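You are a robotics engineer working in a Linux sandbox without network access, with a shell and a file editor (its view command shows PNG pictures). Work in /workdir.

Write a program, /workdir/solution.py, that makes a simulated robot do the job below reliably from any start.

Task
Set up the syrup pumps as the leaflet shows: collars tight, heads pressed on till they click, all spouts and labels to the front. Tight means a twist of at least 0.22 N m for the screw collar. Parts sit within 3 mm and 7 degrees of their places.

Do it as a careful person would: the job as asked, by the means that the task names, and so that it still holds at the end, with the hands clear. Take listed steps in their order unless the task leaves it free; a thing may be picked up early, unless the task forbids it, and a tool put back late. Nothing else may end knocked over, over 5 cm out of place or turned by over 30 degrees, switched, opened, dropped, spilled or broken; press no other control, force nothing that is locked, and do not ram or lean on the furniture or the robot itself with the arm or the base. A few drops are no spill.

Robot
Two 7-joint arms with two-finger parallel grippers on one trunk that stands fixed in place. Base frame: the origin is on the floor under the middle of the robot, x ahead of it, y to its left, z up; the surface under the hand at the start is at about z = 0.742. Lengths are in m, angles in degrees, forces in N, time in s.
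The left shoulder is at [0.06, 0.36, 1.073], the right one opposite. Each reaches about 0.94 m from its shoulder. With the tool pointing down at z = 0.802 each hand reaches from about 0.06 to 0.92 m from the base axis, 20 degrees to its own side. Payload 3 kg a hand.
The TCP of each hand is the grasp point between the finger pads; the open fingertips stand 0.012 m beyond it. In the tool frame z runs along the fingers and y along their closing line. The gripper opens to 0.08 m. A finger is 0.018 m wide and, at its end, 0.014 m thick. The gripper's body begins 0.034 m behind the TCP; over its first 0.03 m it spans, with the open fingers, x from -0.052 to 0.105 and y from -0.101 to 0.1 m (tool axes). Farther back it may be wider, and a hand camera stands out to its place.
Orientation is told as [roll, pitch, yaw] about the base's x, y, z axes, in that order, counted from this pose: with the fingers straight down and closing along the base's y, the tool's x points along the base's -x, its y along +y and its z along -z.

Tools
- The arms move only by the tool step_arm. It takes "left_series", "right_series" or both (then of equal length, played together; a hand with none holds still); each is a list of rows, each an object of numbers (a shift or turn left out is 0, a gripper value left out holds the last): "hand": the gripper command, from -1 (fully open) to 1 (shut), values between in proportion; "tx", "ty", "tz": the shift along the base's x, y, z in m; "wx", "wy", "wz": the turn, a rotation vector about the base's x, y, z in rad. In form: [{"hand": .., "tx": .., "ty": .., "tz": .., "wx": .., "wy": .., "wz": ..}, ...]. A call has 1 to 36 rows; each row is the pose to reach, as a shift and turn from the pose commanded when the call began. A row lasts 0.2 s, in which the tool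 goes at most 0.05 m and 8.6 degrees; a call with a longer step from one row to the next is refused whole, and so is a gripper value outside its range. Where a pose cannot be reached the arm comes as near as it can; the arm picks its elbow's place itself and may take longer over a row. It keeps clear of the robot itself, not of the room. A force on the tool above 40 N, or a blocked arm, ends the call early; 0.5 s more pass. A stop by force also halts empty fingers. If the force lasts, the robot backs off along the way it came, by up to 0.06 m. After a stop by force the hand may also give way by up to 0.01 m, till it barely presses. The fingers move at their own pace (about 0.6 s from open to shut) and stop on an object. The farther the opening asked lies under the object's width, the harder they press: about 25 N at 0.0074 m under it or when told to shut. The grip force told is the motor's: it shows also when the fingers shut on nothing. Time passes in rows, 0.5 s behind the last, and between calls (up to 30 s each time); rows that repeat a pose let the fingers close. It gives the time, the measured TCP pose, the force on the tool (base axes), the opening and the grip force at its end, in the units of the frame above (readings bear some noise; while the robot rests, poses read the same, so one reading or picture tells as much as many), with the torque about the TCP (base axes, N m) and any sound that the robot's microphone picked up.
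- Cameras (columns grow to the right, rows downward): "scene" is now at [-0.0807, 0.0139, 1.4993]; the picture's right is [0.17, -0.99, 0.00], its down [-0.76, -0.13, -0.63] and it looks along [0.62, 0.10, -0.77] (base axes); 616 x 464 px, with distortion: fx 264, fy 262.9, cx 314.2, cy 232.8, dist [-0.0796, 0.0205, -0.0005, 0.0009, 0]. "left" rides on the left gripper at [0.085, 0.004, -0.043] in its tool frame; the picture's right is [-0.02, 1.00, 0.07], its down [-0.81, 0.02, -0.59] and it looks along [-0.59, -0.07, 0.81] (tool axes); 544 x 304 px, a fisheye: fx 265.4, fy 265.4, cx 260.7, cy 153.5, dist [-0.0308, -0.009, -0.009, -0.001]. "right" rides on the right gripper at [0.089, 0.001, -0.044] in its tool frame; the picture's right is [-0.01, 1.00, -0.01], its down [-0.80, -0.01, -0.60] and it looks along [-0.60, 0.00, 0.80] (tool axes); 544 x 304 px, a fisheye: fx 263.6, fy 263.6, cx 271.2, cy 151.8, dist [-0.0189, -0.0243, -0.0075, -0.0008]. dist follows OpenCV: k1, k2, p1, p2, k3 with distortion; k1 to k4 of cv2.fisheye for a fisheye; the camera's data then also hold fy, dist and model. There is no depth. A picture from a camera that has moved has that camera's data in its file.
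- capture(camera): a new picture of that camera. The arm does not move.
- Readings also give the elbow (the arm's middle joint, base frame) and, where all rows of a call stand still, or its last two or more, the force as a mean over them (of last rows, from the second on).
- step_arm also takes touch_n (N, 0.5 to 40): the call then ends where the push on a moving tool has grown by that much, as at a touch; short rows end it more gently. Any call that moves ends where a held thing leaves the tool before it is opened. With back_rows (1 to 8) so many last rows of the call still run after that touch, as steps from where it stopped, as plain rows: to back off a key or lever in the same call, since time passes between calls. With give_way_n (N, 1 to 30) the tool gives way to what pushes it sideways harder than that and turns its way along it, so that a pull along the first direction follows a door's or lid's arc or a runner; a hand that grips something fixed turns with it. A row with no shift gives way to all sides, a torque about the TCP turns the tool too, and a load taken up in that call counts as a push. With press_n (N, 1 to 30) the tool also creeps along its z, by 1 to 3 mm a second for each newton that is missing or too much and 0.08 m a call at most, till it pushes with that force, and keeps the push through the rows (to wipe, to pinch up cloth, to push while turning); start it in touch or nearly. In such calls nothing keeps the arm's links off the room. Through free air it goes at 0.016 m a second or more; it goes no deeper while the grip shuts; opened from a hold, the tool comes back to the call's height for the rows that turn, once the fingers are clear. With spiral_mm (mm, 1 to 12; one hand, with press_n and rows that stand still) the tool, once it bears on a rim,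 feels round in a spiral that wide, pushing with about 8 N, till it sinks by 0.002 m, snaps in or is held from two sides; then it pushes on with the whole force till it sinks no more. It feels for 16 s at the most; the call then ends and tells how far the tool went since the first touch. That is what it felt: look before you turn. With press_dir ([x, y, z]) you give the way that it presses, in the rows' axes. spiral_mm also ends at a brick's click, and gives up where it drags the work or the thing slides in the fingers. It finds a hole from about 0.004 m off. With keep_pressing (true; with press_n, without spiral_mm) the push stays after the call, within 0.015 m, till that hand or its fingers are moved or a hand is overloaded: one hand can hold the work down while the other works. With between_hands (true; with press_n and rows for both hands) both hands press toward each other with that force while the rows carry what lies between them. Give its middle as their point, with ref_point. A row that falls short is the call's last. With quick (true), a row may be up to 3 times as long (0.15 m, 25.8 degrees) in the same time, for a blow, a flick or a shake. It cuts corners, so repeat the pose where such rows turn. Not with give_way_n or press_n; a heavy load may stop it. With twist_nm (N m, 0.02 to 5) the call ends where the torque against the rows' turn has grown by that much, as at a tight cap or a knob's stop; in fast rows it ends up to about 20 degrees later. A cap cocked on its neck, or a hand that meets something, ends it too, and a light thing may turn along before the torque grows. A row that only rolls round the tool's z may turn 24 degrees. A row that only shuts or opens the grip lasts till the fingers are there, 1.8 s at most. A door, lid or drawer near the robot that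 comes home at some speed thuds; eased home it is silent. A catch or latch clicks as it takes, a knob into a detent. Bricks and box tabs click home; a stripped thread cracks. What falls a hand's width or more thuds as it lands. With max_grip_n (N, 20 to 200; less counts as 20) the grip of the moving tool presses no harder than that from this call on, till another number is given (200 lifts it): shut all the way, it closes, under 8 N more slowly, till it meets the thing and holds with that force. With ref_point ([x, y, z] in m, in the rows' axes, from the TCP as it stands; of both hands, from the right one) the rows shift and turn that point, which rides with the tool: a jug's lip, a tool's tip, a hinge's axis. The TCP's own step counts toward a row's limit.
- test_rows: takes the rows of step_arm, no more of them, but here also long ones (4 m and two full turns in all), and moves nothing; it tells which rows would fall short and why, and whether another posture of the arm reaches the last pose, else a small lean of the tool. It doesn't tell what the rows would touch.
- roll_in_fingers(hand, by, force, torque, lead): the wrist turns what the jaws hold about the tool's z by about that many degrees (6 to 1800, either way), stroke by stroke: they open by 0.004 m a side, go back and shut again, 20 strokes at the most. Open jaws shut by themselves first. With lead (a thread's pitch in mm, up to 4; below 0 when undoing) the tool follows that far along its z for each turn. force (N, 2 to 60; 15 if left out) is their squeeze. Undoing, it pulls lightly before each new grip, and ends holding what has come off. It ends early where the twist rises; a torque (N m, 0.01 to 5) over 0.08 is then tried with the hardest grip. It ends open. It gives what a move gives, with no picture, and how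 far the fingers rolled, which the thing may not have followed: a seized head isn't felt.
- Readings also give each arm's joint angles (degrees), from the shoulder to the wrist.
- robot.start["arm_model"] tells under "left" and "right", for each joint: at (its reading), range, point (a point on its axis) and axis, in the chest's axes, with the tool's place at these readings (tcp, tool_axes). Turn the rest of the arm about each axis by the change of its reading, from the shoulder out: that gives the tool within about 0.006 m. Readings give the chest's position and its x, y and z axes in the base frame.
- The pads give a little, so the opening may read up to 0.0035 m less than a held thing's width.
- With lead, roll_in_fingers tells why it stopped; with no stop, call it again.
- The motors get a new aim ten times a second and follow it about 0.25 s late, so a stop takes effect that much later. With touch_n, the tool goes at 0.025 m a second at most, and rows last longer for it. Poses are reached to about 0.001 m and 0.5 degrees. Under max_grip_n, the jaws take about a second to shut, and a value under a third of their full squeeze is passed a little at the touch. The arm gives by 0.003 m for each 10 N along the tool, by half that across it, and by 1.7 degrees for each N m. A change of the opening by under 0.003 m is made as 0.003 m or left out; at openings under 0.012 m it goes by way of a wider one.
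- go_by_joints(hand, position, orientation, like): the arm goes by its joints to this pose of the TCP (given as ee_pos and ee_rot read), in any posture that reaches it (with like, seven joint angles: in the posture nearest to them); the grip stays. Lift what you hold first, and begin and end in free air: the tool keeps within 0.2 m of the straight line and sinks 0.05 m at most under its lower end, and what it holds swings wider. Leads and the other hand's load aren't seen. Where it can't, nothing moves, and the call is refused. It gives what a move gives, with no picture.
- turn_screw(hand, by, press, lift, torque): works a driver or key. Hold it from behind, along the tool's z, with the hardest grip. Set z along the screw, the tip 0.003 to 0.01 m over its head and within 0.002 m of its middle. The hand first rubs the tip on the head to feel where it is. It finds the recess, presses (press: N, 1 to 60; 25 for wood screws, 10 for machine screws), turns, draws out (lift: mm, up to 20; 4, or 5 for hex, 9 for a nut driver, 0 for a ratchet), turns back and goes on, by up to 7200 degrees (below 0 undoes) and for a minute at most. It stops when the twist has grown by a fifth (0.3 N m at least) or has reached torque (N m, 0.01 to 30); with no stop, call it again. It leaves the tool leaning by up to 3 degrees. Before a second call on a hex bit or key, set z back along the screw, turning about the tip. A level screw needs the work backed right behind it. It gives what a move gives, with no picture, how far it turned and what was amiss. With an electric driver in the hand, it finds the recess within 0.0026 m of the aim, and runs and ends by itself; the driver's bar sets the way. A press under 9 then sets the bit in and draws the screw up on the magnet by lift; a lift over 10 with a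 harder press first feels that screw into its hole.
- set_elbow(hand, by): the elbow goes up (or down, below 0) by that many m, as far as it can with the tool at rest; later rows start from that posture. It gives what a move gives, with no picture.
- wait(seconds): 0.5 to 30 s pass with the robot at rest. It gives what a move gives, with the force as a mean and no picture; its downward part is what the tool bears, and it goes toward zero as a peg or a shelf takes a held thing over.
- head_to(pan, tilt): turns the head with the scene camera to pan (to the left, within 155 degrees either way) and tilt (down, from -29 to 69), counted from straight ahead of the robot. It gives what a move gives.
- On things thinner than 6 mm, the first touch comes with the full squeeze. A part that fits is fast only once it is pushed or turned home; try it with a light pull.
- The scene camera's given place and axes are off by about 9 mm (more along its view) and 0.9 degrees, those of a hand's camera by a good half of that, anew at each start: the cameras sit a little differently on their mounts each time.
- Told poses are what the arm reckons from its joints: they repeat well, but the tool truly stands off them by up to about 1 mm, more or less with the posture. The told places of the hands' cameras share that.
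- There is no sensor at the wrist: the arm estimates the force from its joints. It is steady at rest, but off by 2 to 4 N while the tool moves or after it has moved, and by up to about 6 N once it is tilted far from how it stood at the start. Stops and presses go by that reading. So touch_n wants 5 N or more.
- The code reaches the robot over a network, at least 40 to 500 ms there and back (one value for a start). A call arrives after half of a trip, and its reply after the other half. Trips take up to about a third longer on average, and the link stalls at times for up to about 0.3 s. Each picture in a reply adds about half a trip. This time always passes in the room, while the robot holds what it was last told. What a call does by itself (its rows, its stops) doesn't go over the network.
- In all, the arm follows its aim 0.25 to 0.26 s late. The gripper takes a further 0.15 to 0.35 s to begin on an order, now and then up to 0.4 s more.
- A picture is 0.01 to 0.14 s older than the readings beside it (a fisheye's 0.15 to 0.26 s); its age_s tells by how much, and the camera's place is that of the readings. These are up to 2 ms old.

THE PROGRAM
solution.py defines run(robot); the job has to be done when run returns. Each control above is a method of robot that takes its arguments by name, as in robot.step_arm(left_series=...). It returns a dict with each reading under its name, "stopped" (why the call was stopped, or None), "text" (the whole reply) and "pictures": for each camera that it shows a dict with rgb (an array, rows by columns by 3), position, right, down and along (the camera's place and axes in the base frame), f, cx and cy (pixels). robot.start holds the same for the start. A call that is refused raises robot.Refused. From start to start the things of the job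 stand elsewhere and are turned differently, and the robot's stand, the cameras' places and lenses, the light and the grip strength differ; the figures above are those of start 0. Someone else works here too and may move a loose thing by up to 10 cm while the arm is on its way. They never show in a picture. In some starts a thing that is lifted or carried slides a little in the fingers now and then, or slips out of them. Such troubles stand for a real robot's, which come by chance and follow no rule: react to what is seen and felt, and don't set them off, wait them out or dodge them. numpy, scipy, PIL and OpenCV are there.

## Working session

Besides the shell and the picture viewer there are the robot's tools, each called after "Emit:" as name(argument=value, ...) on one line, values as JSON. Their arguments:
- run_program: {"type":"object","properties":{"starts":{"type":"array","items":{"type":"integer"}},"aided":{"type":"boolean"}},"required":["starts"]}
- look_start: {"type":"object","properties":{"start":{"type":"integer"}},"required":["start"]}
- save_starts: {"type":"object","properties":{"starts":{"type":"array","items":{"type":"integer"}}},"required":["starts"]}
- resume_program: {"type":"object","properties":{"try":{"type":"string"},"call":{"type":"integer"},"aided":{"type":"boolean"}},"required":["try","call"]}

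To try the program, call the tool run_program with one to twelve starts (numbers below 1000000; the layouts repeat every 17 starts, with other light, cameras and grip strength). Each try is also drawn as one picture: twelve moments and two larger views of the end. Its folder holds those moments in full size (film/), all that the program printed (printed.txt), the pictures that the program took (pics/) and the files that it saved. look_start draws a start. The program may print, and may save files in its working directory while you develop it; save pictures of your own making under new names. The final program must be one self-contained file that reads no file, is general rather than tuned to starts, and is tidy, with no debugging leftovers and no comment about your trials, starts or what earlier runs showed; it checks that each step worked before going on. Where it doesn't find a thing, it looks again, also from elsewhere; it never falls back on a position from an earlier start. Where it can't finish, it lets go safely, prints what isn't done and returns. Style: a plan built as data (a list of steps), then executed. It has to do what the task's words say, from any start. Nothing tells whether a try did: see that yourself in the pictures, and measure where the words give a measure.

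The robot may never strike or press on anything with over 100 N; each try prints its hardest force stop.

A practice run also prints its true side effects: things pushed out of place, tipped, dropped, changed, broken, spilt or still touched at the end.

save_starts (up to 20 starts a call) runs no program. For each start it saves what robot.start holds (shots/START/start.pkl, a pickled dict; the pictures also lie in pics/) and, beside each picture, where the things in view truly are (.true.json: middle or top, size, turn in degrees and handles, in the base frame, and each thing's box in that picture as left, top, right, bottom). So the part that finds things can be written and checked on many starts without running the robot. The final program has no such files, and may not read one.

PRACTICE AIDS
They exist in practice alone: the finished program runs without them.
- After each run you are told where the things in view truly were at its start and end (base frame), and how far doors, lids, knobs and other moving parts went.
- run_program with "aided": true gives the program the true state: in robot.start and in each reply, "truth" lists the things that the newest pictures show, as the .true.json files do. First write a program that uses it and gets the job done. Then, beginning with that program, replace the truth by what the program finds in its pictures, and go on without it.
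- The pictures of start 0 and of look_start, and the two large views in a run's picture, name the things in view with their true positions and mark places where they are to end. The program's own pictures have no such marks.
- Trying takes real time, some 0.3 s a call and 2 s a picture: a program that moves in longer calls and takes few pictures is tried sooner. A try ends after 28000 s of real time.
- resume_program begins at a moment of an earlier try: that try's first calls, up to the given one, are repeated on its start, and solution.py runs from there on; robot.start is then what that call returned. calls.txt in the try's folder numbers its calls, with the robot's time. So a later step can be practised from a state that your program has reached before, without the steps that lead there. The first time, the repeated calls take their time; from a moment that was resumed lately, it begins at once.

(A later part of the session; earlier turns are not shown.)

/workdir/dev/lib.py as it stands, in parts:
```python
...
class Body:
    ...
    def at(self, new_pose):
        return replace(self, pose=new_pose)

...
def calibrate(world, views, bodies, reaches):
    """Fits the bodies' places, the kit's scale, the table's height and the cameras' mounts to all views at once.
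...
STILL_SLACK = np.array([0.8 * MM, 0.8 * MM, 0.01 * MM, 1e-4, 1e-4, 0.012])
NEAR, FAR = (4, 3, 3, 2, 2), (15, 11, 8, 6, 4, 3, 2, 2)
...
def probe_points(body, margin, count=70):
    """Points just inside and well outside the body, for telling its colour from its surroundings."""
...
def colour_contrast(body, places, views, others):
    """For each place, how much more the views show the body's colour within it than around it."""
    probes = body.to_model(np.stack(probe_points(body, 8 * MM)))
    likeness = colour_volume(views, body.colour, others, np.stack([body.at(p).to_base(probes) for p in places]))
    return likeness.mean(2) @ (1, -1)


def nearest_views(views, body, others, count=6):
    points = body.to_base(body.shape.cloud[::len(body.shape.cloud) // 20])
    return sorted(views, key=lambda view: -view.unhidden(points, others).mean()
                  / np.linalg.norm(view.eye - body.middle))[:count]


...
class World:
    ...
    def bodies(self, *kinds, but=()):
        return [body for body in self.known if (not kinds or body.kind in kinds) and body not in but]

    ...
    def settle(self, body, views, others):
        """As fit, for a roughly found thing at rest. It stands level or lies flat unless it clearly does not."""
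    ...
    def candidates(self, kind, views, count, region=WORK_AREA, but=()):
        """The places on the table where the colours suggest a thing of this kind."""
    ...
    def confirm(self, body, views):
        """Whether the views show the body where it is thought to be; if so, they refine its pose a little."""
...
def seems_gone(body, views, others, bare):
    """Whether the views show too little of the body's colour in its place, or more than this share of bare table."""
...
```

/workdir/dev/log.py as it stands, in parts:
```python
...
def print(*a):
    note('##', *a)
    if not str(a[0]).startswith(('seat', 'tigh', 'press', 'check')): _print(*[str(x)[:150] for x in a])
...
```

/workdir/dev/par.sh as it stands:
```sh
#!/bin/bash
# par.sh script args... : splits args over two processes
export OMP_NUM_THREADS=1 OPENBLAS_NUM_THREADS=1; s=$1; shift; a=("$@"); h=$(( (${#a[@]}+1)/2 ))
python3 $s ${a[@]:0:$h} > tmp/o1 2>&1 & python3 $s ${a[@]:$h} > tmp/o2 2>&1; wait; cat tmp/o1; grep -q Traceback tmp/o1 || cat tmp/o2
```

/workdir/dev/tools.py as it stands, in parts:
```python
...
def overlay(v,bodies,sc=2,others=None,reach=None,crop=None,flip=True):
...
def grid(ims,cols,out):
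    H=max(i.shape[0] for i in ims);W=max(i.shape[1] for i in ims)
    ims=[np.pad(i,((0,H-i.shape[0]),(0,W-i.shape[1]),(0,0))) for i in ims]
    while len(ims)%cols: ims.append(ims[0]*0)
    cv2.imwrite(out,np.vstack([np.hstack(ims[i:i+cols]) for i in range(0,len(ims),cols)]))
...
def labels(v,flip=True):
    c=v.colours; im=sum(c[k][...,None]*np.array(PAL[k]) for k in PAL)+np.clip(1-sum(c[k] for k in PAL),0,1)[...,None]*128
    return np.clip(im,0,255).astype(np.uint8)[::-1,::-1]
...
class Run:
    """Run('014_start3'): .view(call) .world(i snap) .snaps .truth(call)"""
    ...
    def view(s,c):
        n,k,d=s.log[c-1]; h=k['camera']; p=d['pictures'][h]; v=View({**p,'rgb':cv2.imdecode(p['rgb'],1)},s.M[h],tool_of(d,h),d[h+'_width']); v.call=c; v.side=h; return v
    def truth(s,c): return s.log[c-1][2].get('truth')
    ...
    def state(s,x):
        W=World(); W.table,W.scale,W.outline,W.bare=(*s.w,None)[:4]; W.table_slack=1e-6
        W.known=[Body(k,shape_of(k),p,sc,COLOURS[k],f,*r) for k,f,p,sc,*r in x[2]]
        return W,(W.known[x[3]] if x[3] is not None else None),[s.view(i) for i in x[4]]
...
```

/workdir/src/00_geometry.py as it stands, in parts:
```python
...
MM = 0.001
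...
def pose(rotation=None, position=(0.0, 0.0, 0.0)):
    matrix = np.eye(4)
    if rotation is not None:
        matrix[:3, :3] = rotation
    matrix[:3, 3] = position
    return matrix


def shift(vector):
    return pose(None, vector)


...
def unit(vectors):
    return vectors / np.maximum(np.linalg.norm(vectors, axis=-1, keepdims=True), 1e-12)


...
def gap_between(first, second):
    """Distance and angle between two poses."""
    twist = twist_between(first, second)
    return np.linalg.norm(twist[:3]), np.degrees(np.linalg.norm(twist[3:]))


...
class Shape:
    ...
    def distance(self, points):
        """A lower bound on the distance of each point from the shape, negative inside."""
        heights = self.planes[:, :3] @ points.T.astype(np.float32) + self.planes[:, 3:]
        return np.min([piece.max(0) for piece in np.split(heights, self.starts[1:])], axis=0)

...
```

View /workdir/tmp/a.png

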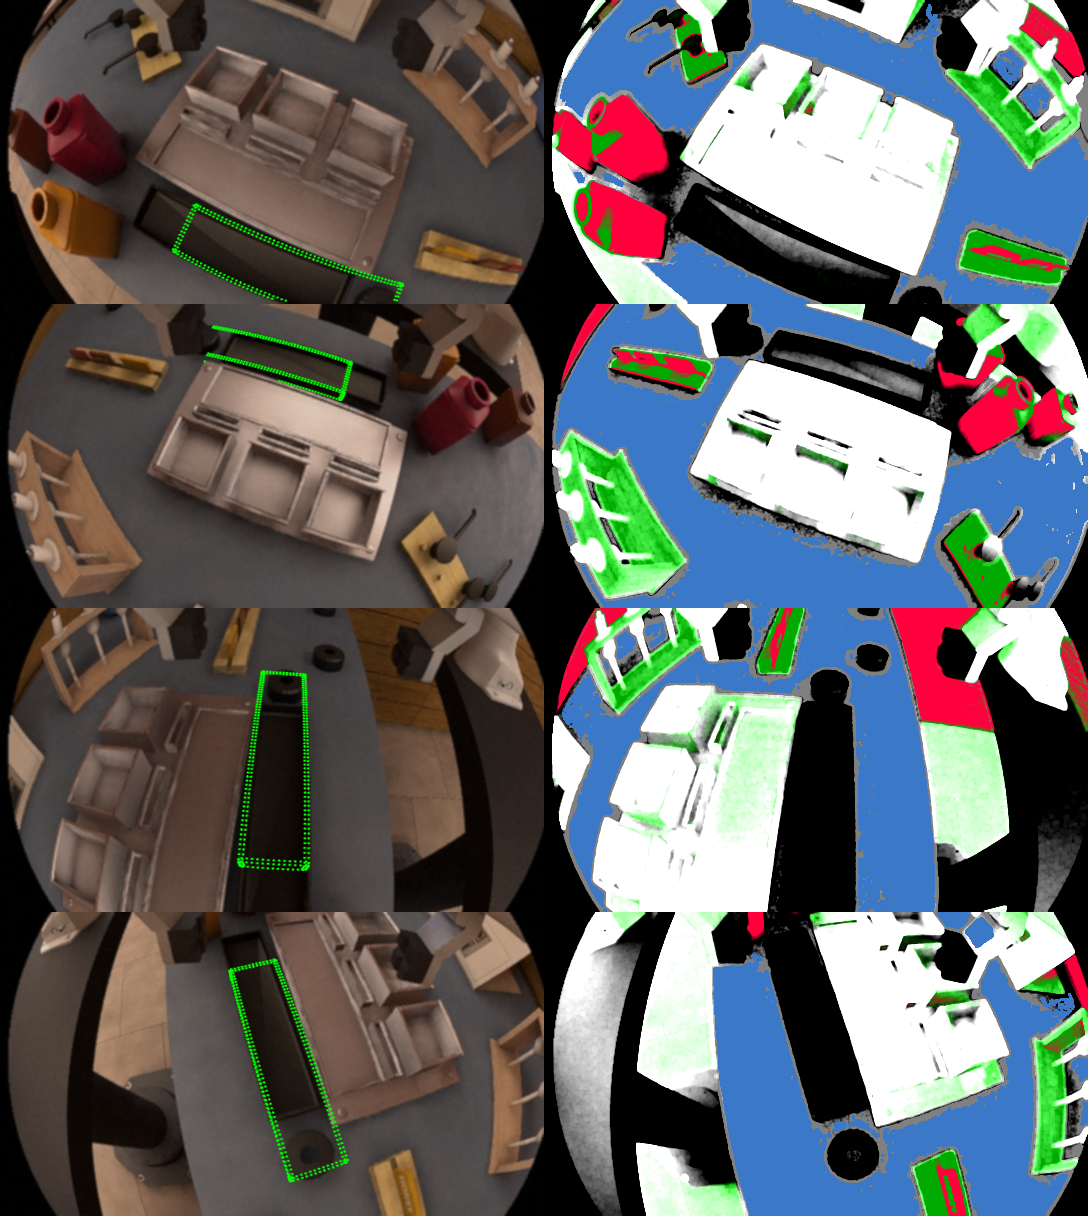

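```bash
cd /workdir && dev/p <<'E'
r=Run('039_start87')
W,_,_=r.at(40,'survey')
V=[r.view(c) for c in r.caps if c<=40]; T=[t for c in r.caps if c<=40 for t in r.truth(c) or []]
b=W.bodies('trough')[0]
W.known=W.known[:8]
others=W.bodies()
tr=W.candidates('trough',V,10)
print([err(t,T)[:2] for t in tr])
for d in range(-80,81,10):
    t=b.at(b.pose@shift(d*MM*Y)); near=nearest_views(V,t,others)
    m=W.settle(t,near,others); c=colour_contrast(t,[t.pose],near,others)[0]
    print(d,round(m,2),round(c,2),round(m*np.sqrt(max(c,0)),2),err(t,T),seems_gone(t,near,others,.015))
E
grep -h "confirm\|remeasure\|STEP" runs/039_start87/log.txt | grep -A4 trough | cut -c1-150; for s in runs/03[89]_start*; do grep -h "confirm\|remeasure\|STEP" $s/log.txt | grep -A3 "STEP seat trough" | grep -v STEP | awk '{printf "%s %s %s | ",$2,$3,$4}';  grep -h "confirm\|remeasure\|STEP" $s/log.txt | grep -A1 "STEP check trough" | grep -v STEP | awk '{printf "%s %s %s | ",$2,$3,$4}'; echo; done
```

```text
[array([3., 0.]), array([ 11., -56.]), array([-5., 44.]), array([  -9., -236.]), array([39., 60.]), array([  -9., -336.]), array([19., 84.]), array([  23., -240.]), array([  95., -428.]), array([ -53., -224.])]
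-80 0.17 0.4 0.11 [  24.  -129.     0.3   -0.1    0. ] True
-70 0.18 0.44 0.12 [  22.7 -121.4    0.3    0.     0. ] True
-60 0.19 0.5 0.13 [  20.4 -108.3    0.3    0.2    0. ] True
-50 0.2 0.55 0.15 [ 18.6 -98.2   0.3   0.3   0. ] True
-40 0.22 0.57 0.16 [ 17.1 -90.6   0.3   0.3   0. ] True
-30 0.2 0.63 0.16 [ 14.5 -75.8   0.3   0.7   0. ] True
-20 0.25 0.64 0.2 [ 12.6 -65.9   0.3   0.3   0. ] True
-10 0.26 0.62 0.2 [ 11.2 -59.6   0.3   0.8   0. ] False
0 0.24 0.6 0.19 [  9.6 -51.9   0.3   0.9   0. ] False
10 0.25 0.62 0.2 [  8.3 -45.7   0.3   0.8   0. ] False
20 0.25 0.6 0.19 [  6.5 -36.    0.3   0.8   0. ] False
30 0.26 0.59 0.2 [  3.6 -19.9   0.3   0.7   0. ] False
40 0.26 0.61 0.21 [ 1.7 -9.3  0.3  0.7  0. ] False
50 0.33 0.69 0.27 [-0.3 -0.4  0.3  0.7  0. ] False
60 0.33 0.69 0.27 [-0.3 -0.3  0.3  0.7  0. ] False
70 0.25 0.62 0.2 [-2.3 10.9  0.3  0.7  0. ] False
80 0.27 0.6 0.21 [-4.  19.9  0.3  0.4  0. ] True
[44] STEP seat the trough (bay 2) t 149 cpu 102
[48]    confirm False 0.22 moved 0.0 0.0 err 10.7 -53.5 0.3 yaw 0 tilt 0/0
[52]    remeasure True 0.25 0.26 moved 0.7 0.6 err 10.0 -53.7 0.3 yaw 1 tilt 0/0
[56]    confirm True 0.34 0.39 0.42 moved 0.6 0.5 err 9.4 -53.8 0.3 yaw 0 tilt 0/0
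[74]    confirm True 0.24 0.25 0.28 moved 1.1 0.1 err 6.0 -55.8 -3.8 yaw -0 tilt 0/2
--
[911] STEP check the trough (bay 2) t 2201 cpu 218
[922]    remeasure True 0.25 0.26 moved 1.3 0.2 err 6.0 -54.6 -3.8 yaw -0 tilt 0/2
[922] STEP check the maple plate (bay 1) t 2228 cpu 219
[937]    remeasure True 0.56 0.61 moved 1.1 0.3 err 0.0 -0.2 -1.4 yaw -0 tilt 0/0
[937] STEP check the berry plate (bay 2) t 2252 cpu 220
```

```bash
cd /workdir && dev/p <<'E'
r=Run('039_start87')
W,_,_=r.at(40,'survey')
V=[r.view(c) for c in r.caps if c<=40]; T=[t for c in r.caps if c<=40 for t in r.truth(c) or []]
b=W.bodies('trough')[0]
calibrate(W,V,W.bodies('rack'),(3,3,2,2))
W.known=W.known[:8]
others=W.bodies()
tr=W.candidates('trough',V,10)
for t in tr:
    e0=err(t,T); near=nearest_views(V,t,others)
    m=W.settle(t,near,others); c=colour_contrast(t,[t.pose],near,others)[0]
    inner = probe_points(t, 6 * MM)[0]
    print(e0,round(m,2),round(c,2),round(m*np.sqrt(max(c,0)),2),err(t,T),max(np.mean(o.distance(inner) < -2 * MM) for o in others))
E
for s in runs/03[89]_start*; do grep -h "confirm\|remeasure\|STEP" $s/log.txt | grep -A3 "STEP seat the trough" | grep -v STEP | awk '{printf "%s %s %s | ",$2,$3,$4}';  grep -h "confirm\|remeasure\|STEP" $s/log.txt | grep -A1 "STEP check the trough" | grep -v STEP | awk '{printf "%s %s %s | ",$2,$3,$4}'; echo; done | sed 's/confirm/c/g;s/remeasure/r/g;s/True/T/g'
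```

```text
[ 3.   0.   0.3 -1.   0. ] 0.22 0.69 0.18 [ 3.3  0.4  0.3 -1.3  0. ] 0.0
[ 11.  -56.    0.3  -1.    0. ] 0.25 0.65 0.2 [ 10.6 -53.4   0.3   0.2   0. ] 0.0
[-5.  44.   0.3 -1.   0. ] 0.16 0.42 0.1 [-1.9 45.4  0.3 -3.5  0. ] 0.0
[  -9.  -236.     0.3  -37.     0. ] 0.12 0.19 0.05 [ -14.6 -235.8    0.3  -37.4    0. ] 0.0
[39.  60.   0.3 47.   0. ] 0.11 0.17 0.05 [40.8 57.8  0.3 47.   0. ] 0.02857142857142857
[  -9.  -336.     0.3   -7.     0. ] 0.14 0.19 0.06 [ -10.5 -333.5    0.3   -6.7    0. ] 0.0
[19.  84.   0.3 74.   0. ] 0.1 0.17 0.04 [17.4 83.   0.3 74.4  0. ] 0.02857142857142857
[  23.  -240.     0.3  -16.     0. ] 0.09 0.16 0.04 [  20.7 -240.6    0.3  -15.5    0. ] 0.0
[  95.  -428.     0.3   74.     0. ] 0.1 0.15 0.04 [  93.2 -425.     0.3   77.1    0. ] 0.0
[   3.  -520.     0.3  -13.     0. ] 0.15 0.16 0.06 [   1.5 -519.1    0.3  -12.     0. ] 0.0
c T 0.4 | c T 0.37 | c T 0.39 | r T 0.42 | 
c T 0.4 | c T 0.4 | c T 0.41 | r T 0.41 | 
c T 0.32 | c T 0.44 | c T 0.39 | r T 0.43 | 

c T 0.44 | c T 0.42 | c T 0.31 | r T 0.39 | 
c T 0.44 | c T 0.37 | c T 0.29 | r T 0.36 | 
c T 0.44 | c T 0.32 | c T 0.35 | r T 0.38 | 
c T 0.5 | c T 0.4 | c T 0.34 | r T 0.34 | 
c T 0.45 | c T 0.45 | c T 0.34 | r T 0.41 | 
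c T 0.39 | c T 0.39 | c T 0.42 | r T 0.43 | 
c T 0.32 | c T 0.36 | c T 0.35 | r T 0.44 | 
c T 0.4 | c T 0.44 | c T 0.43 | r T 0.38 | 
c T 0.41 | c T 0.3 | c T 0.3 | 
c T 0.44 | c T 0.41 | c T 0.3 | r T 0.39 | 
c T 0.52 | c T 0.46 | c T 0.34 | r T 0.4 | 
c T 0.39 | c False 0.34 | r T 0.46 | r T 0.39 | 
c T 0.42 | c T 0.35 | c T 0.32 | r T 0.43 | 
c T 0.36 | c T 0.35 | c T 0.27 | r T 0.42 | 
c T 0.49 | c T 0.38 | c T 0.28 | r T 0.43 | 
c False 0.22 | r T 0.25 | c T 0.34 | r T 0.25 | 
c T 0.5 | c T 0.27 | c T 0.49 | r T 0.36 | 
c T 0.4 | c T 0.39 | c T 0.34 | r T 0.41 | 
```

```bash
cd /workdir && cp -r src tmp/src_ctx11 && dev/e <<'E'
sub('30','''    may seem to lie off in a single view."""
    start, strays, confirmed = body.pose, np.zeros((len(views), 3)), 0.0
''','''    may seem to lie off in a single view."""
    start, strays, matches = body.pose, np.zeros((len(views), 3)), []
''')
sub('30','''        seen = confirmed = 0.0
''','''        matches = []
''')
sub('30','''            seen, confirmed = seen + len(weights), confirmed + weights.sum()
''','''            matches.append((weights, edges.gains))
''')
sub('30','''        confirmed /= max(seen, 12)
    return confirmed
''','''    return confirmed_share(body, *map(np.concatenate, zip(*matches)))
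''')
sub('30','''def fit(body, views''','''def confirmed_share(body, weights, gains):
    """The share of the edges that are matched. The trough's short ends count as much as its long sides."""
    share = weights.sum() / max(len(weights), 12)
    if body.kind != "trough":
        return share
    endwise = np.square(unit(gains) @ body.pose[:3, 1])
    return np.sqrt(share * (weights @ endwise + 12 * share) / (endwise.sum() + 12))


def fit(body, views''')
E
cat dev/log.py | head -90
cat > tmp/tt.py <<'E'
import sys; sys.path.insert(0,'/workdir/dev')
from tools import *
for name in sys.argv[1:]:
    r=Run(name); out=[]
    for s in r.snaps:
        if s[3] is None or s[2][s[3]][0]!='trough' or s[1] not in('confirm','remeasure'): continue
        W,b,V=r.state(s); oth=W.bodies(but=[b])
        f=lambda d: fit(b.at(b.pose@shift(d*MM*Y)),V,oth,STILL_SLACK,NEAR)
        out.append('%d:%.2f/%.2f'%(len(V),f(0),max(f(d) for d in(-50,-25,-12,12,25,50))))
    print(name,*out,flush=True)
E
dev/par.sh tmp/tt.py $(ls runs | grep '03[89]_' | grep -v start71)
```

```text
# ---- development logging
import re, pickle, time, traceback
np.set_printoptions(suppress=True, precision=4, linewidth=200)
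LOG = []; TRUTH = {}; _out = open('log.txt', 'w'); _print = print; SNAPS = []
def note(*a): _print(f'[{len(LOG)}]', *a, file=_out, flush=True)
def print(*a):
    note('##', *a)
    if not str(a[0]).startswith(('seat', 'tigh', 'press', 'check')): _print(*[str(x)[:150] for x in a])
def _err(b):
    c = [t for t in TRUTH.get('t') or [] if t['name'].endswith(b.kind) and (not b.flavour or b.flavour in t['name'])]
    if not c: return ''
    t = min(c, key=lambda t: np.linalg.norm(b.middle - t['centre'])); per = {'trough': 180, 'stem': 1e-9, 'collar': 1e-9}.get(b.kind, 360)
    return 'err %.1f %.1f %.1f yaw %.0f tilt %.0f/%.0f' % (*(b.middle - t['centre']) * 1e3, (heading(-b.pose[:3, 1]) - t['yaw'] + per / 2) % per - per / 2, angle_between(b.pose[:3, 2], Z), t['tilt'])
def _wrap(owner, name, after=None, before=None):
    old = globals()[name] if owner is None else getattr(owner, name)
    def new(*a, **k):
        if before: before(*a, **k)
        r = old(*a, **k)
        if after: after(r, *a, **k)
        return r
    globals().__setitem__(name, new) if owner is None else setattr(owner, name, new)
def _called(r, s, name, **k):
    d = dict(r)
    if d.get('pictures'): d['pictures'] = {c: {**p, 'rgb': cv2.imencode('.png', np.asarray(p['rgb'], np.uint8))[1]} for c, p in d['pictures'].items()}
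    d.pop('arm_model', None); d['text'] = '\n'.join(l for l in d['text'].split('\n') if 'hardest press' not in l and not l.startswith(('left', 'right', 'chest', 'head pan', 't:', 'truth', 'stops so far', 'the hardest', 'hardest')))
    LOG.append((name, k, d))
    if name == 'capture': TRUTH['t'] = r.get('truth')
    h = k.get('hand') or ('left' if 'left_series' in k else 'right')
    if d['text'].strip() and name not in ('capture', 'wait'): note('   ', name, h, np.array(r[h + '_ee_pos']), 'F', r[h + '_wrist_force'], re.sub(r' \(.*asked; the commanded.*got', ' touch', d['text']).replace('\n', ' | ')[:110])
_wrap(Link, 'call', _called)
_wrap(Arm, 'picture', lambda v, a: setattr(v, 'call', len(LOG)))
M = []; _wrap(None, 'fit', lambda r, *a, **k: M.append(round(r, 2)))
def _snap(tag, w, part, views): SNAPS.append((len(LOG), tag, [(b.kind, b.flavour, b.pose, b.scale, b.steady, b.fast, b.lost, b.tint) for b in w.known], w.known.index(part) if part in w.known else None, [v.call for v in views], {k: w.known.index(b) for j in JOBS for k, b in j.chosen.items()}, len(STEPS) - 1))
def _soft(owner, name, text, views):
    old = getattr(owner, name)
    def new(s, *a, **k):
        part = a[0].load if isinstance(a[0], Arm) else a[0]; p0 = part.pose; _snap(name, getattr(s, 'world', s), part, views(*a)); M.clear(); r = None
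        try:
            r = old(s, *a, **k); return r
        finally: note('  ', name, r if r is not None else '', text(part), 'moved %.1f %.1f' % (gap_between(p0, part.pose)[0] * 1e3, gap_between(p0, part.pose)[1]), _err(part))
    setattr(owner, name, new)
_m = lambda p: ' '.join(map(str, M[:3])) + (f' max {max(M)}' if len(M) > 3 else '')
_wrap(None, 'print_score', lambda r, *a: M.append(round(r, 2))); _wrap(None, 'seems_gone', lambda r, b, *a, **k: r and note('   seems gone', b.kind))
_soft(World, 'confirm', _m, lambda b, v: v); _soft(World, 'remeasure', _m, lambda b, v: v); _soft(Hands, 'measure_load', _m, lambda a, *d, **k: [type('V', (), {'call': len(LOG) + 1})]); _soft(Rig, 'find_print', lambda p: ' '.join(map(str, M[-4:])), lambda b, v: v)
_soft(Rig, 'search_for', lambda p: '', lambda b, v, r: v); _wrap(Rig, 'search_for', lambda r, s, p, *a: note('   ->', p.middle.round(3)))
_wrap(Planner, 'legs', lambda r, s, p, *a, **k: note('   legs', [(l.arm.side, round(l.grip.width * 1e3), round(l.grip.cost, 1), 'rough' if l.grip.rough else 'lean', round(angle_between((l.place @ l.grip.tool)[:3, 2], -Z)), l.place[:3, 3].round(3).tolist()) for l in r[0]], r[1], 'from', p.middle.round(3)))
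JOBS = []; STEPS = []; _wrap(Job, '__init__', lambda r, s, rig: JOBS.append(s))
class Budget(BaseException): pass
LIMIT = [450, 2400]; BEGAN = [0]
def _step(s, step): STEPS.append(step); BEGAN[0] = len(LOG); _snap('step', s.world, None, []); note('STEP', step, 't', round(s.rig.link.readings['t']), 'cpu', round(time.process_time()))
_wrap(Job, 'carry_out', before=_step); _wrap(Job, 'recover', lambda r, s, step: (_snap('recovered', s.world, None, []), note('   recovered')))
_carry = Job.carry_out; SPENT = []
def _budgeted(s, step):
    if step in SPENT: return False
    try: return _carry(s, step)
    except Budget: SPENT.append(step); print('BUDGET', step); s.recover(step); return False
Job.carry_out = _budgeted
_wrap(Hands, 'lower', lambda r, s, a, g: note('   lowered', ((a.load.pose - g)[:3, 3] * 1e3).round(1)))
TQ = []; _wrap(Arm, 'roll', lambda r, a, *n: TQ.append(f'{np.mean(r):.2f}'))
_sound = Hands.sound
def _sounded(a, d):
    r = _sound(a, d); c = min(RIGS[0].world.bodies('stem'), key=lambda b: np.linalg.norm(b.middle - a.pose[:3, 3])); note('   sounded %.1f over the stem foot' % ((r - c.pose[2, 3]) * 1e3 / c.scale)); return r
Hands.sound = staticmethod(_sounded)
_wind = Hands.wind_up
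def _wound(a): TQ.clear(); r = _wind(a); note('   wind_up %.2f:' % r, *TQ); return r
Hands.wind_up = staticmethod(_wound)
_call = Link.call
def _refusable(s, name, **k):
    if LIMIT and len(LOG) > LIMIT[1]: LIMIT.clear(); raise RuntimeError('dev budget')
    if LIMIT and len(LOG) - BEGAN[0] > LIMIT[0] and STEPS: BEGAN[0] = len(LOG); raise Budget()
    try: return _call(s, name, **k)
    except Refusal as e: REFUSED.append(len(LOG)); note('   REFUSED', k.get('hand'), np.round(k.get('position', 0), 2), str(e)[:90]); raise
Link.call = _refusable; REFUSED = []
_wrap(Rig, 'find_rack', lambda r, *a: note('rack merit', M[-1])); _wrap(World, 'find_rack', lambda r, *a: note('rack merits', sorted(M[-21:])[::-1][:6]))
RIGS = []; _wrap(Rig, '__init__', lambda r, s, robot: RIGS.append(s))
def _surveyed(r, s, *a):
    w = s.world; T = {}
    for n, k, d in LOG:
        for t in d.get('truth') or []: T[t['name'], tuple(np.round(t['centre'], 2))] = t
    TRUTH['t'] = list(T.values()); note('table', round(w.table, 4), [t['foot_top_z'][0] for t in T.values() if 'bottle' in t['name']][:1], 'scale', round(w.scale, 3)); _snap('survey', w, None, [])
    for b in w.known: note('  ', b.flavour or '', b.kind, b.middle.round(3), _err(b))
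_wrap(Rig, 'survey', _surveyed)
_run = run
def run(robot):
    try: _run(robot)
    except Exception: print(traceback.format_exc()[-140:]); note(traceback.format_exc())
    finally:
        r = RIGS[0]; note('END cpu', round(time.process_time()))
038_start68 2:0.46/0.22 1:0.38/0.32 2:0.37/0.20 4:0.43/0.20
038_start69 2:0.39/0.20 1:0.38/0.40 2:0.40/0.22 4:0.40/0.24
038_start70 2:0.34/0.18 1:0.44/0.44 2:0.38/0.20 4:0.45/0.22
038_start72 2:0.45/0.27 1:0.42/0.42 2:0.32/0.19 4:0.41/0.20
038_start73 2:0.41/0.26 1:0.27/0.29 2:0.31/0.16 4:0.33/0.19
038_start74 2:0.44/0.22 1:0.30/0.32 2:0.36/0.20 4:0.40/0.18
038_start75 2:0.48/0.23 1:0.41/0.33 2:0.34/0.18 4:0.34/0.17
038_start76 2:0.46/0.25 1:0.40/0.45 2:0.33/0.19 4:0.39/0.19
038_start77 2:0.41/0.18 1:0.40/0.38 2:0.44/0.24 4:0.43/0.23
039_start78 2:0.40/0.14 1:0.36/0.40 2:0.33/0.18 4:0.43/0.19
039_start79 2:0.40/0.25 1:0.44/0.41 2:0.41/0.23 4:0.37/0.24
039_start80 2:0.41/0.23 1:0.25/0.34 2:0.34/0.17
039_start81 2:0.47/0.19 1:0.35/0.38 2:0.32/0.15 4:0.38/0.20
039_start82 2:0.49/0.24 1:0.46/0.47 2:0.31/0.18 4:0.39/0.19
039_start83 2:0.38/0.21 1:0.25/0.32 4:0.45/0.21 1:0.23/0.27 4:0.45/0.22 1:0.24/0.26 4:0.44/0.22 1:0.24/0.26 4:0.46/0.21 1:0.26/0.30 4:0.45/0.21 1:0.24/0.28 4:0.45/0.21 1:0.20/0.23 2:0.34/0.19 4:0.40/0.22
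039_start84 2:0.44/0.18 1:0.34/0.30 2:0.35/0.19 4:0.38/0.24
039_start85 2:0.42/0.20 1:0.37/0.30 2:0.31/0.18 4:0.40/0.20
039_start86 2:0.46/0.24 1:0.36/0.37 2:0.29/0.20 4:0.43/0.24
039_start87 2:0.16/0.26 4:0.18/0.28 1:0.34/0.35 2:0.18/0.27 4:0.17/0.21
039_start88 2:0.51/0.30 1:0.27/0.27 2:0.41/0.26 4:0.40/0.21
039_start89 2:0.39/0.20 1:0.39/0.32 2:0.29/0.21 4:0.41/0.20
```

```bash
cd /workdir; dev/L 039_start83 40 100 150 | grep -v "^\[40\]" | head -16; dev/p <<'E'
r=Run('039_start83')
s=[s for s in r.snaps if s[1]=='confirm'][1]
W,b,V=r.state(s); oth=W.bodies(but=[b])
m=b.at(b.pose); print(fit(b.at(b.pose),V,oth,STILL_SLACK,NEAR),W.settle(m,V,oth),gap_between(m.pose,b.pose),W.confirm(b,V))
grid([overlay(V[0],[b],1,W.known),labels(V[0])],2,'tmp/a.png')
E
```

```text
[43] step_arm left [0.5775 0.0936 0.7489] F [1.5, 1.0, -0.3] stopped in row 7 touch
[44] table 0.731 [0.731] scale 0.9
[44] rack [0.62 0.133 0.748] 
[44] leaflet [0.899 0.351 0.858] 
[44] honey bottle [0.522 0.329 0.784] err -0.0 0.7 0.3 yaw 1 tilt 0/0
[44] berry bottle [0.441 0.322 0.784] err -0.5 0.3 0.3 yaw 180 tilt 0/0
[44] maple bottle [0.479 0.557 0.784] err -0.4 -0.2 0.3 yaw 0 tilt 0/0
[44] stand [ 0.73 -0.118 0.783] 
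[44] holder [ 0.625 -0.19 0.739] 
[44] board [0.614 0.404 0.737] 
[44] trough [0.448 0.167 0.74 ] err -0.3 0.3 0.5 yaw 0 tilt 0/0
[44] maple plate [ 0.626 -0.191 0.752] err 0.4 0.1 0.2 yaw -180 tilt 0/0
[44] honey plate [ 0.658 -0.256 0.752] err 1.2 -1.8 0.2 yaw 178 tilt 0/0
[44] berry plate [ 0.596 -0.127 0.752] err 0.6 -0.3 0.2 yaw -179 tilt 0/0
[44] stem [ 0.727 -0.17 0.806] err 0.7 0.5 0.2 yaw 0 tilt 0/0
[44] stem [ 0.73 -0.118 0.806] err 0.6 1.1 0.2 yaw 0 tilt 0/0
0.2513946562691015 0.263838251509816 (np.float64(0.003930864161309153), np.float64(0.3794907232565822)) False
```

View /workdir/tmp/a.png

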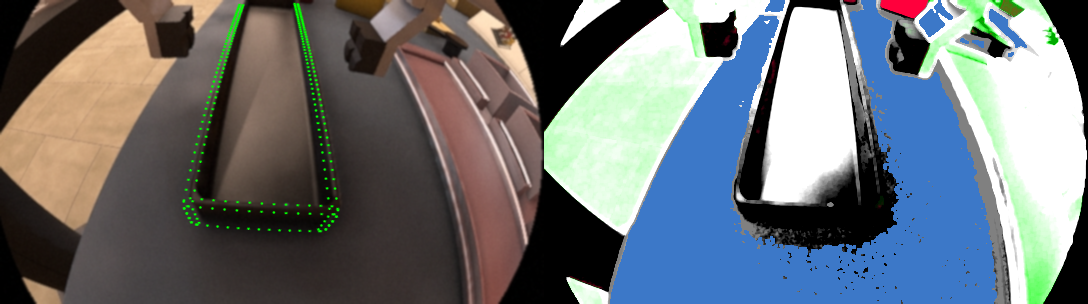

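```bash
cd /workdir && grep -n -A14 "def trying" src/55_planning.py; grep -n -A5 "def troubles_at" src/55_planning.py; grep -n "troubles_at" src/*; dev/T 039 2>&1 | cut -c1-400 | head -60
```

```text
116:    def trying(self, tool):
117-        """Notes the tool's pose as one to avoid if the work there runs into trouble."""
118-        self.troubled.append(tool)
119-        yield
120-        self.troubled.pop()
121-
122-    def troubles_at(self, tools, within=0.015):
123-        """How often the work has run into trouble near each of the poses."""
124-        offsets = [inverse(tool) @ tools for tool in self.troubled]
125-        return sum((np.linalg.norm(offset[..., :3, 3], axis=-1) < within) & (offset.trace(0, -2, -1) > 3.85)
126-                   for offset in offsets)
127-
128-    def costs(self, part, places, grips, aloft=False):
129-        """How awkward it is for each arm to hold the part at each place in each grip (inf: impossible)."""
130-        table, cloud, distances = self.world.table, self.world.cloud([part]), self.world.distance_field([part])
122:    def troubles_at(self, tools, within=0.015):
123-        """How often the work has run into trouble near each of the poses."""
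124-        offsets = [inverse(tool) @ tools for tool in self.troubled]
125-        return sum((np.linalg.norm(offset[..., :3, 3], axis=-1) < within) & (offset.trace(0, -2, -1) > 3.85)
126-                   for offset in offsets)
127-
src/55_planning.py:122:    def troubles_at(self, tools, within=0.015):
src/55_planning.py:151:        costs += 4 * ~self.world.off_the_walls(tools) + 2 * self.troubles_at(tools)
src/60_rig.py:120:                effort = np.dot(gap_between(arm.pose, tool), (1, 0.001)) + 5 * self.planner.troubles_at(tool, 0.07)
== 039_start78 [969] END cpu 158
== 039_start79 [1303] END cpu 271
[79] confirm False 0.09 moved 0.0 0.0 err 1.9 0.3 0.0 yaw 1 tilt 0/0
[79] ## seat maple plate (bay 1): plate is no longer where it was
[132] ## seat berry plate (bay 2): plate has slipped out of fingers
[155] search_for moved 178.1 138.9 err -0.2 0.6 0.6 yaw -180 tilt 90/90
[384] ## seat stem (bay 3): stem has slipped out of fingers
[426] search_for moved 59.6 9.7 err 0.4 0.6 -0.4 yaw 0 tilt 0/0
[604] ## seat collar (bay 2): collar has slipped out of fingers
[647] search_for moved 216.5 18.8 err 0.5 0.2 -0.2 yaw -0 tilt 0/180
[682] confirm False 0.21 moved 0.0 0.0 err 0.7 0.7 -9.3 yaw -0 tilt 0/180
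[686] remeasure False 0.14 0.19 0.22 moved 0.0 0.0 err 0.7 0.7 -9.3 yaw -0 tilt 0/180
[706] search_for moved 10.9 157.6 err 0.3 -0.0 1.6 yaw 0 tilt 0/180
[741] ## tighten collar (bay 2): collar's thread does not take
[884] confirm False 0.03 moved 0.0 0.0 err -25.9 -90.8 -0.2 yaw -0 tilt 0/0
[884] ## seat collar (bay 3): collar is no longer where it was
[905] remeasure False 0.01 0.02 0.01 moved 0.0 0.0 err -25.9 -90.8 -0.2 yaw -0 tilt 0/0
[922] search_for moved 94.6 87.9 err 0.3 0.1 -0.2 yaw 0 tilt 0/0
== 039_start80 [425] END cpu 190
[129] ## seat berry plate (bay 2): left arm did not arrive: stopped in row 2 (left hand): force on tool changed by as mu
[285] confirm False 0.06 moved 0.0 0.0 err 3.3 822.0 -53.1 yaw 0 tilt 99/0
[289] remeasure False 0.11 0.11 0.1 moved 0.0 0.0 err 3.3 822.0 -53.1 yaw 0 tilt 99/0
[299] search_for moved 0.0 0.0 err 3.3 822.0 -53.1 yaw 0 tilt 99/0
[308] remeasure False 0.11 0.11 0.09 moved 0.0 0.0 err 3.3 822.0 -53.1 yaw 0 tilt 99/0
[347] search_for moved 17.8 5.3 err 7.1 836.8 -59.0 yaw -0 tilt 100/0
[355] remeasure False 0.1 0.1 0.08 moved 0.0 0.0 err 7.1 836.8 -59.0 yaw -0 tilt 100/0
[390] search_for moved 216.6 174.4 err 15.6 892.9 -73.6 yaw -0 tilt 83/0
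[399] remeasure False 0.11 0.12 0.13 moved 0.0 0.0 err 15.6 892.9 -73.6 yaw -0 tilt 83/0
[399] ## seat stem (bay 1): stem is not to be found
[421] remeasure False 0.13 0.13 0.13 moved 0.0 0.0 err 15.6 892.9 -73.6 yaw -0 tilt 83/0
[421] search_for moved 0.0 0.0 err 15.6 892.9 -73.6 yaw -0 tilt 83/0
[425] ## Not done: seat stem (bay 1); seat stem (bay 2); seat stem (bay 3); seat collar (bay 1); tighten collar (bay 1);
[425] ## ~~~~~~~~~~~~~~~~~~~~~~~~~~~~~~~~~~^^^^^^^^^^^^^^
[425] Traceback (most recent call last):
 self.search_for(part, views, radius)
 File "solution.py", line 1878, in search_for
== 039_start81 [1010] END cpu 187
[378] confirm False 0.01 moved 0.0 0.0 err 43.1 63.0 -0.7 yaw 0 tilt 0/0
[378] ## seat collar (bay 1): collar is no longer where it was
[399] remeasure False 0.0 0.03 0.03 moved 0.0 0.0 err 43.1 63.0 -0.7 yaw 0 tilt 0/0
[417] search_for moved 77.0 134.6 err -0.2 -0.7 -0.7 yaw 0 tilt 0/0
== 039_start82 [1014] END cpu 203
[667] confirm False 0.01 moved 0.0 0.0 err -65.6 -22.0 1.9 yaw -12 tilt 0/5
[667] ## seat head (bay 1): head is no longer where it was
[688] remeasure False 0.02 0.02 0.05 moved 0.0 0.0 err -65.6 -22.0 1.9 yaw -12 tilt 0/5
[704] search_for moved 73.0 13.1 err -0.4 0.5 0.5 yaw 0 tilt 5/5
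[812] ## seat head (bay 3): right arm did not arrive: stopped in row 3 (left hand): force on tool passed its limit at 46
== 039_start83 [1022] END cpu 168
[59] confirm False 0.34 moved 0.0 0.0 err -1.0 0.1 0.5 yaw 0 tilt 0/0
[59] ## seat trough (bay 2): trough is no longer where it was
[75] confirm False 0.29 moved 0.0 0.0 err 0.1 -0.4 0.5 yaw 0 tilt 0/0
[75] ## seat trough (bay 2): trough is no longer where it was
[91] confirm False 0.28 moved 0.0 0.0 err 0.2 0.1 0.5 yaw 0 tilt 0/0
[91] ## seat trough (bay 2): trough is no longer where it was
[107] confirm False 0.28 moved 0.0 0.0 err 0.0 -0.3 0.5 yaw 1 tilt 0/0
[107] ## seat trough (bay 2): trough is no longer where it was
[123] confirm False 0.35 moved 0.0 0.0 err 0.5 -0.4 0.5 yaw 0 tilt 0/0
[123] ## seat trough (bay 2): trough is no longer where it was
[139] confirm False 0.28 moved 0.0 0.0 err 0.2 -0.4 0.5 yaw 0 tilt 0/0
[139] ## seat trough (bay 2): trough is no longer where it was
```

```bash
cd /workdir && grep -n "seems_gone" src/* dev/*.py | grep -v lib.py | cut -c1-170; dev/T 039 2>&1 | cut -c1-200 | sed -n '/start84/,$p' | head -70
```

```text
src/40_world.py:276:                if not body.fast and seems_gone(body, views, self.bodies(but=[body]), bare=0.15)]
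src/40_world.py:304:        if merit < least or seems_gone(still, views, others, bare):
src/40_world.py:314:            return merit > CONFIRMED and not seems_gone(seen, views, others, bare=0.015)
src/40_world.py:326:def seems_gone(body, views, others, bare):
dev/log.py:45:_wrap(None, 'print_score', lambda r, *a: M.append(round(r, 2))); _wrap(None, 'seems_gone', lambda r, b, *a, **k: r and note('   seems gone', b.kind))
== 039_start84 [1464] END cpu 393
[175] ## seat honey plate (bay 3): plate has slipped out of fingers
[196] search_for moved 161.5 81.4 err -0.0 0.5 0.1 yaw -180 tilt 82/81
[353] confirm False 0.34 moved 0.0 0.0 err -0.0 0.0 -0.9 yaw 0 tilt 0/0
[357] remeasure False 0.33 0.34 0.33 moved 0.0 0.0 err -0.0 0.0 -0.9 yaw 0 tilt 0/0
[373] search_for moved 0.9 165.3 err -0.1 0.1 -0.1 yaw -0 tilt 0/0
[381] remeasure False 0.42 0.42 0.41 moved 0.0 0.0 err -0.1 0.1 -0.1 yaw -0 tilt 0/0
[420] search_for moved 0.3 8.4 err -0.3 -0.1 -0.1 yaw 0 tilt 0/0
[428] remeasure False 0.38 0.38 0.38 moved 0.0 0.0 err -0.3 -0.1 -0.1 yaw 0 tilt 0/0
[467] search_for moved 0.3 9.1 err -0.0 -0.1 -0.1 yaw -0 tilt 0/0
[475] remeasure False 0.41 0.41 0.41 moved 0.0 0.0 err -0.0 -0.1 -0.1 yaw -0 tilt 0/0
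[475] ## seat stem (bay 1): stem is not to be found
[495] remeasure False 0.38 0.38 0.38 moved 0.0 0.0 err -0.0 -0.1 -0.1 yaw -0 tilt 0/0
[511] search_for moved 0.4 0.1 err -0.3 0.2 -0.1 yaw 0 tilt 0/0
[519] remeasure False 0.38 0.39 0.39 moved 0.0 0.0 err -0.3 0.2 -0.1 yaw 0 tilt 0/0
[558] search_for moved 0.4 0.1 err -0.7 0.0 -0.1 yaw -0 tilt 0/0
[566] remeasure False 0.39 0.4 0.4 moved 0.0 0.0 err -0.7 0.0 -0.1 yaw -0 tilt 0/0
[605] search_for moved 1.2 27.6 err -0.2 -0.0 -1.2 yaw 0 tilt 0/0
[613] remeasure False 0.4 0.43 0.44 moved 0.0 0.0 err -0.2 -0.0 -1.2 yaw 0 tilt 0/0
[613] ## seat stem (bay 1): stem is not to be found
[640] confirm False 0.57 moved 0.0 0.0 err -0.0 0.4 -0.6 yaw -0 tilt 0/0
[644] remeasure False 0.52 0.58 0.58 moved 0.0 0.0 err -0.0 0.4 -0.6 yaw -0 tilt 0/0
[660] search_for moved 0.4 3.1 err -0.5 0.3 -0.6 yaw -0 tilt 0/0
[1001] remeasure False 0.47 0.48 0.49 moved 0.0 0.0 err 0.6 -0.8 -0.6 yaw -0 tilt 0/0
[1009] remeasure False 0.4 0.48 0.48 moved 0.0 0.0 err 0.6 -0.8 -0.6 yaw -0 tilt 0/0
[1031] ## seat collar (bay 3): collar has slipped out of fingers
[1046] remeasure False 0.49 0.53 0.53 moved 0.0 0.0 err -0.4 -0.1 -0.6 yaw 0 tilt 0/0
[1062] search_for moved 0.7 4.2 err -0.5 -0.8 -0.6 yaw 0 tilt 0/0
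== 039_start85 [894] END cpu 149
[449] confirm False 0.11 moved 0.0 0.0 err 2.7 4.0 -0.2 yaw -0 tilt 0/0
== 039_start86 [941] END cpu 160
== 039_start87 [1031] END cpu 232
[48] confirm False 0.22 moved 0.0 0.0 err 10.7 -53.5 0.3 yaw 0 tilt 0/0
[471] confirm False 0.16 moved 0.0 0.0 err -1.0 2.0 -3.7 yaw 0 tilt 0/0
[570] confirm False 0.15 moved 0.0 0.0 err 18.6 226.8 -102.1 yaw -0 tilt 90/0
[576] remeasure False 0.13 0.17 0.16 max 0.19 moved 0.0 0.0 err 18.6 226.8 -102.1 yaw -0 tilt 90/0
[593] search_for moved 10.9 96.6 err 24.4 225.6 -96.7 yaw -0 tilt 89/0
[601] remeasure False 0.19 0.19 0.12 max 0.2 moved 0.0 0.0 err 24.4 225.6 -96.7 yaw -0 tilt 89/0
[649] search_for moved 212.1 143.6 err -99.6 57.2 -104.6 yaw -0 tilt 90/0
[663] remeasure False 0.2 0.21 0.22 moved 0.0 0.0 err -99.6 57.2 -104.6 yaw -0 tilt 90/0
[700] search_for moved 338.2 143.7 err -0.1 0.0 -0.0 yaw 0 tilt 0/0
[729] confirm False 0.22 moved 0.0 0.0 err 0.9 -0.1 -3.7 yaw 0 tilt 0/0
== 039_start88 [2121] END cpu 342
[143] ## seat honey plate (bay 3): plate has slipped out of fingers
[168] search_for moved 98.0 155.8 err -0.9 0.2 -0.2 yaw -180 tilt 90/90
[346] ## seat stem (bay 1): stem has slipped out of fingers
[382] search_for moved 107.8 0.8 err -0.5 -0.1 -0.3 yaw 0 tilt 0/0
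[868] ## seat head (bay 1): step_arm was refused: 35 is not a number from 1 to 30
[978] ## press head (bay 1): step_arm was refused: 35 is not a number from 1 to 30
[1002] ## press head (bay 1): step_arm was refused: 35 is not a number from 1 to 30
[1026] ## press head (bay 1): step_arm was refused: 35 is not a number from 1 to 30
[1050] ## press head (bay 1): step_arm was refused: 35 is not a number from 1 to 30
[1074] ## press head (bay 1): step_arm was refused: 35 is not a number from 1 to 30
[1098] ## press head (bay 1): step_arm was refused: 35 is not a number from 1 to 30
[1122] ## press head (bay 1): step_arm was refused: 35 is not a number from 1 to 30
[1146] ## press head (bay 1): step_arm was refused: 35 is not a number from 1 to 30
[1170] ## press head (bay 1): step_arm was refused: 35 is not a number from 1 to 30
[1194] ## press head (bay 1): step_arm was refused: 35 is not a number from 1 to 30
[1218] ## press head (bay 1): step_arm was refused: 35 is not a number from 1 to 30
[1242] ## press head (bay 1): step_arm was refused: 35 is not a number from 1 to 30
[1266] ## press head (bay 1): step_arm was refused: 35 is not a number from 1 to 30
[1290] ## press head (bay 1): step_arm was refused: 35 is not a number from 1 to 30
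[1341] ## press head (bay 1): step_arm was refused: 35 is not a number from 1 to 30
[1365] ## press head (bay 1): step_arm was refused: 35 is not a number from 1 to 30
[1389] ## press head (bay 1): step_arm was refused: 35 is not a number from 1 to 30
[1413] ## press head (bay 1): step_arm was refused: 35 is not a number from 1 to 30
[1437] ## press head (bay 1): step_arm was refused: 35 is not a number from 1 to 30
[1461] ## press head (bay 1): step_arm was refused: 35 is not a number from 1 to 30
[1485] ## press head (bay 1): step_arm was refused: 35 is not a number from 1 to 30
[1509] ## press head (bay 1): step_arm was refused: 35 is not a number from 1 to 30
```

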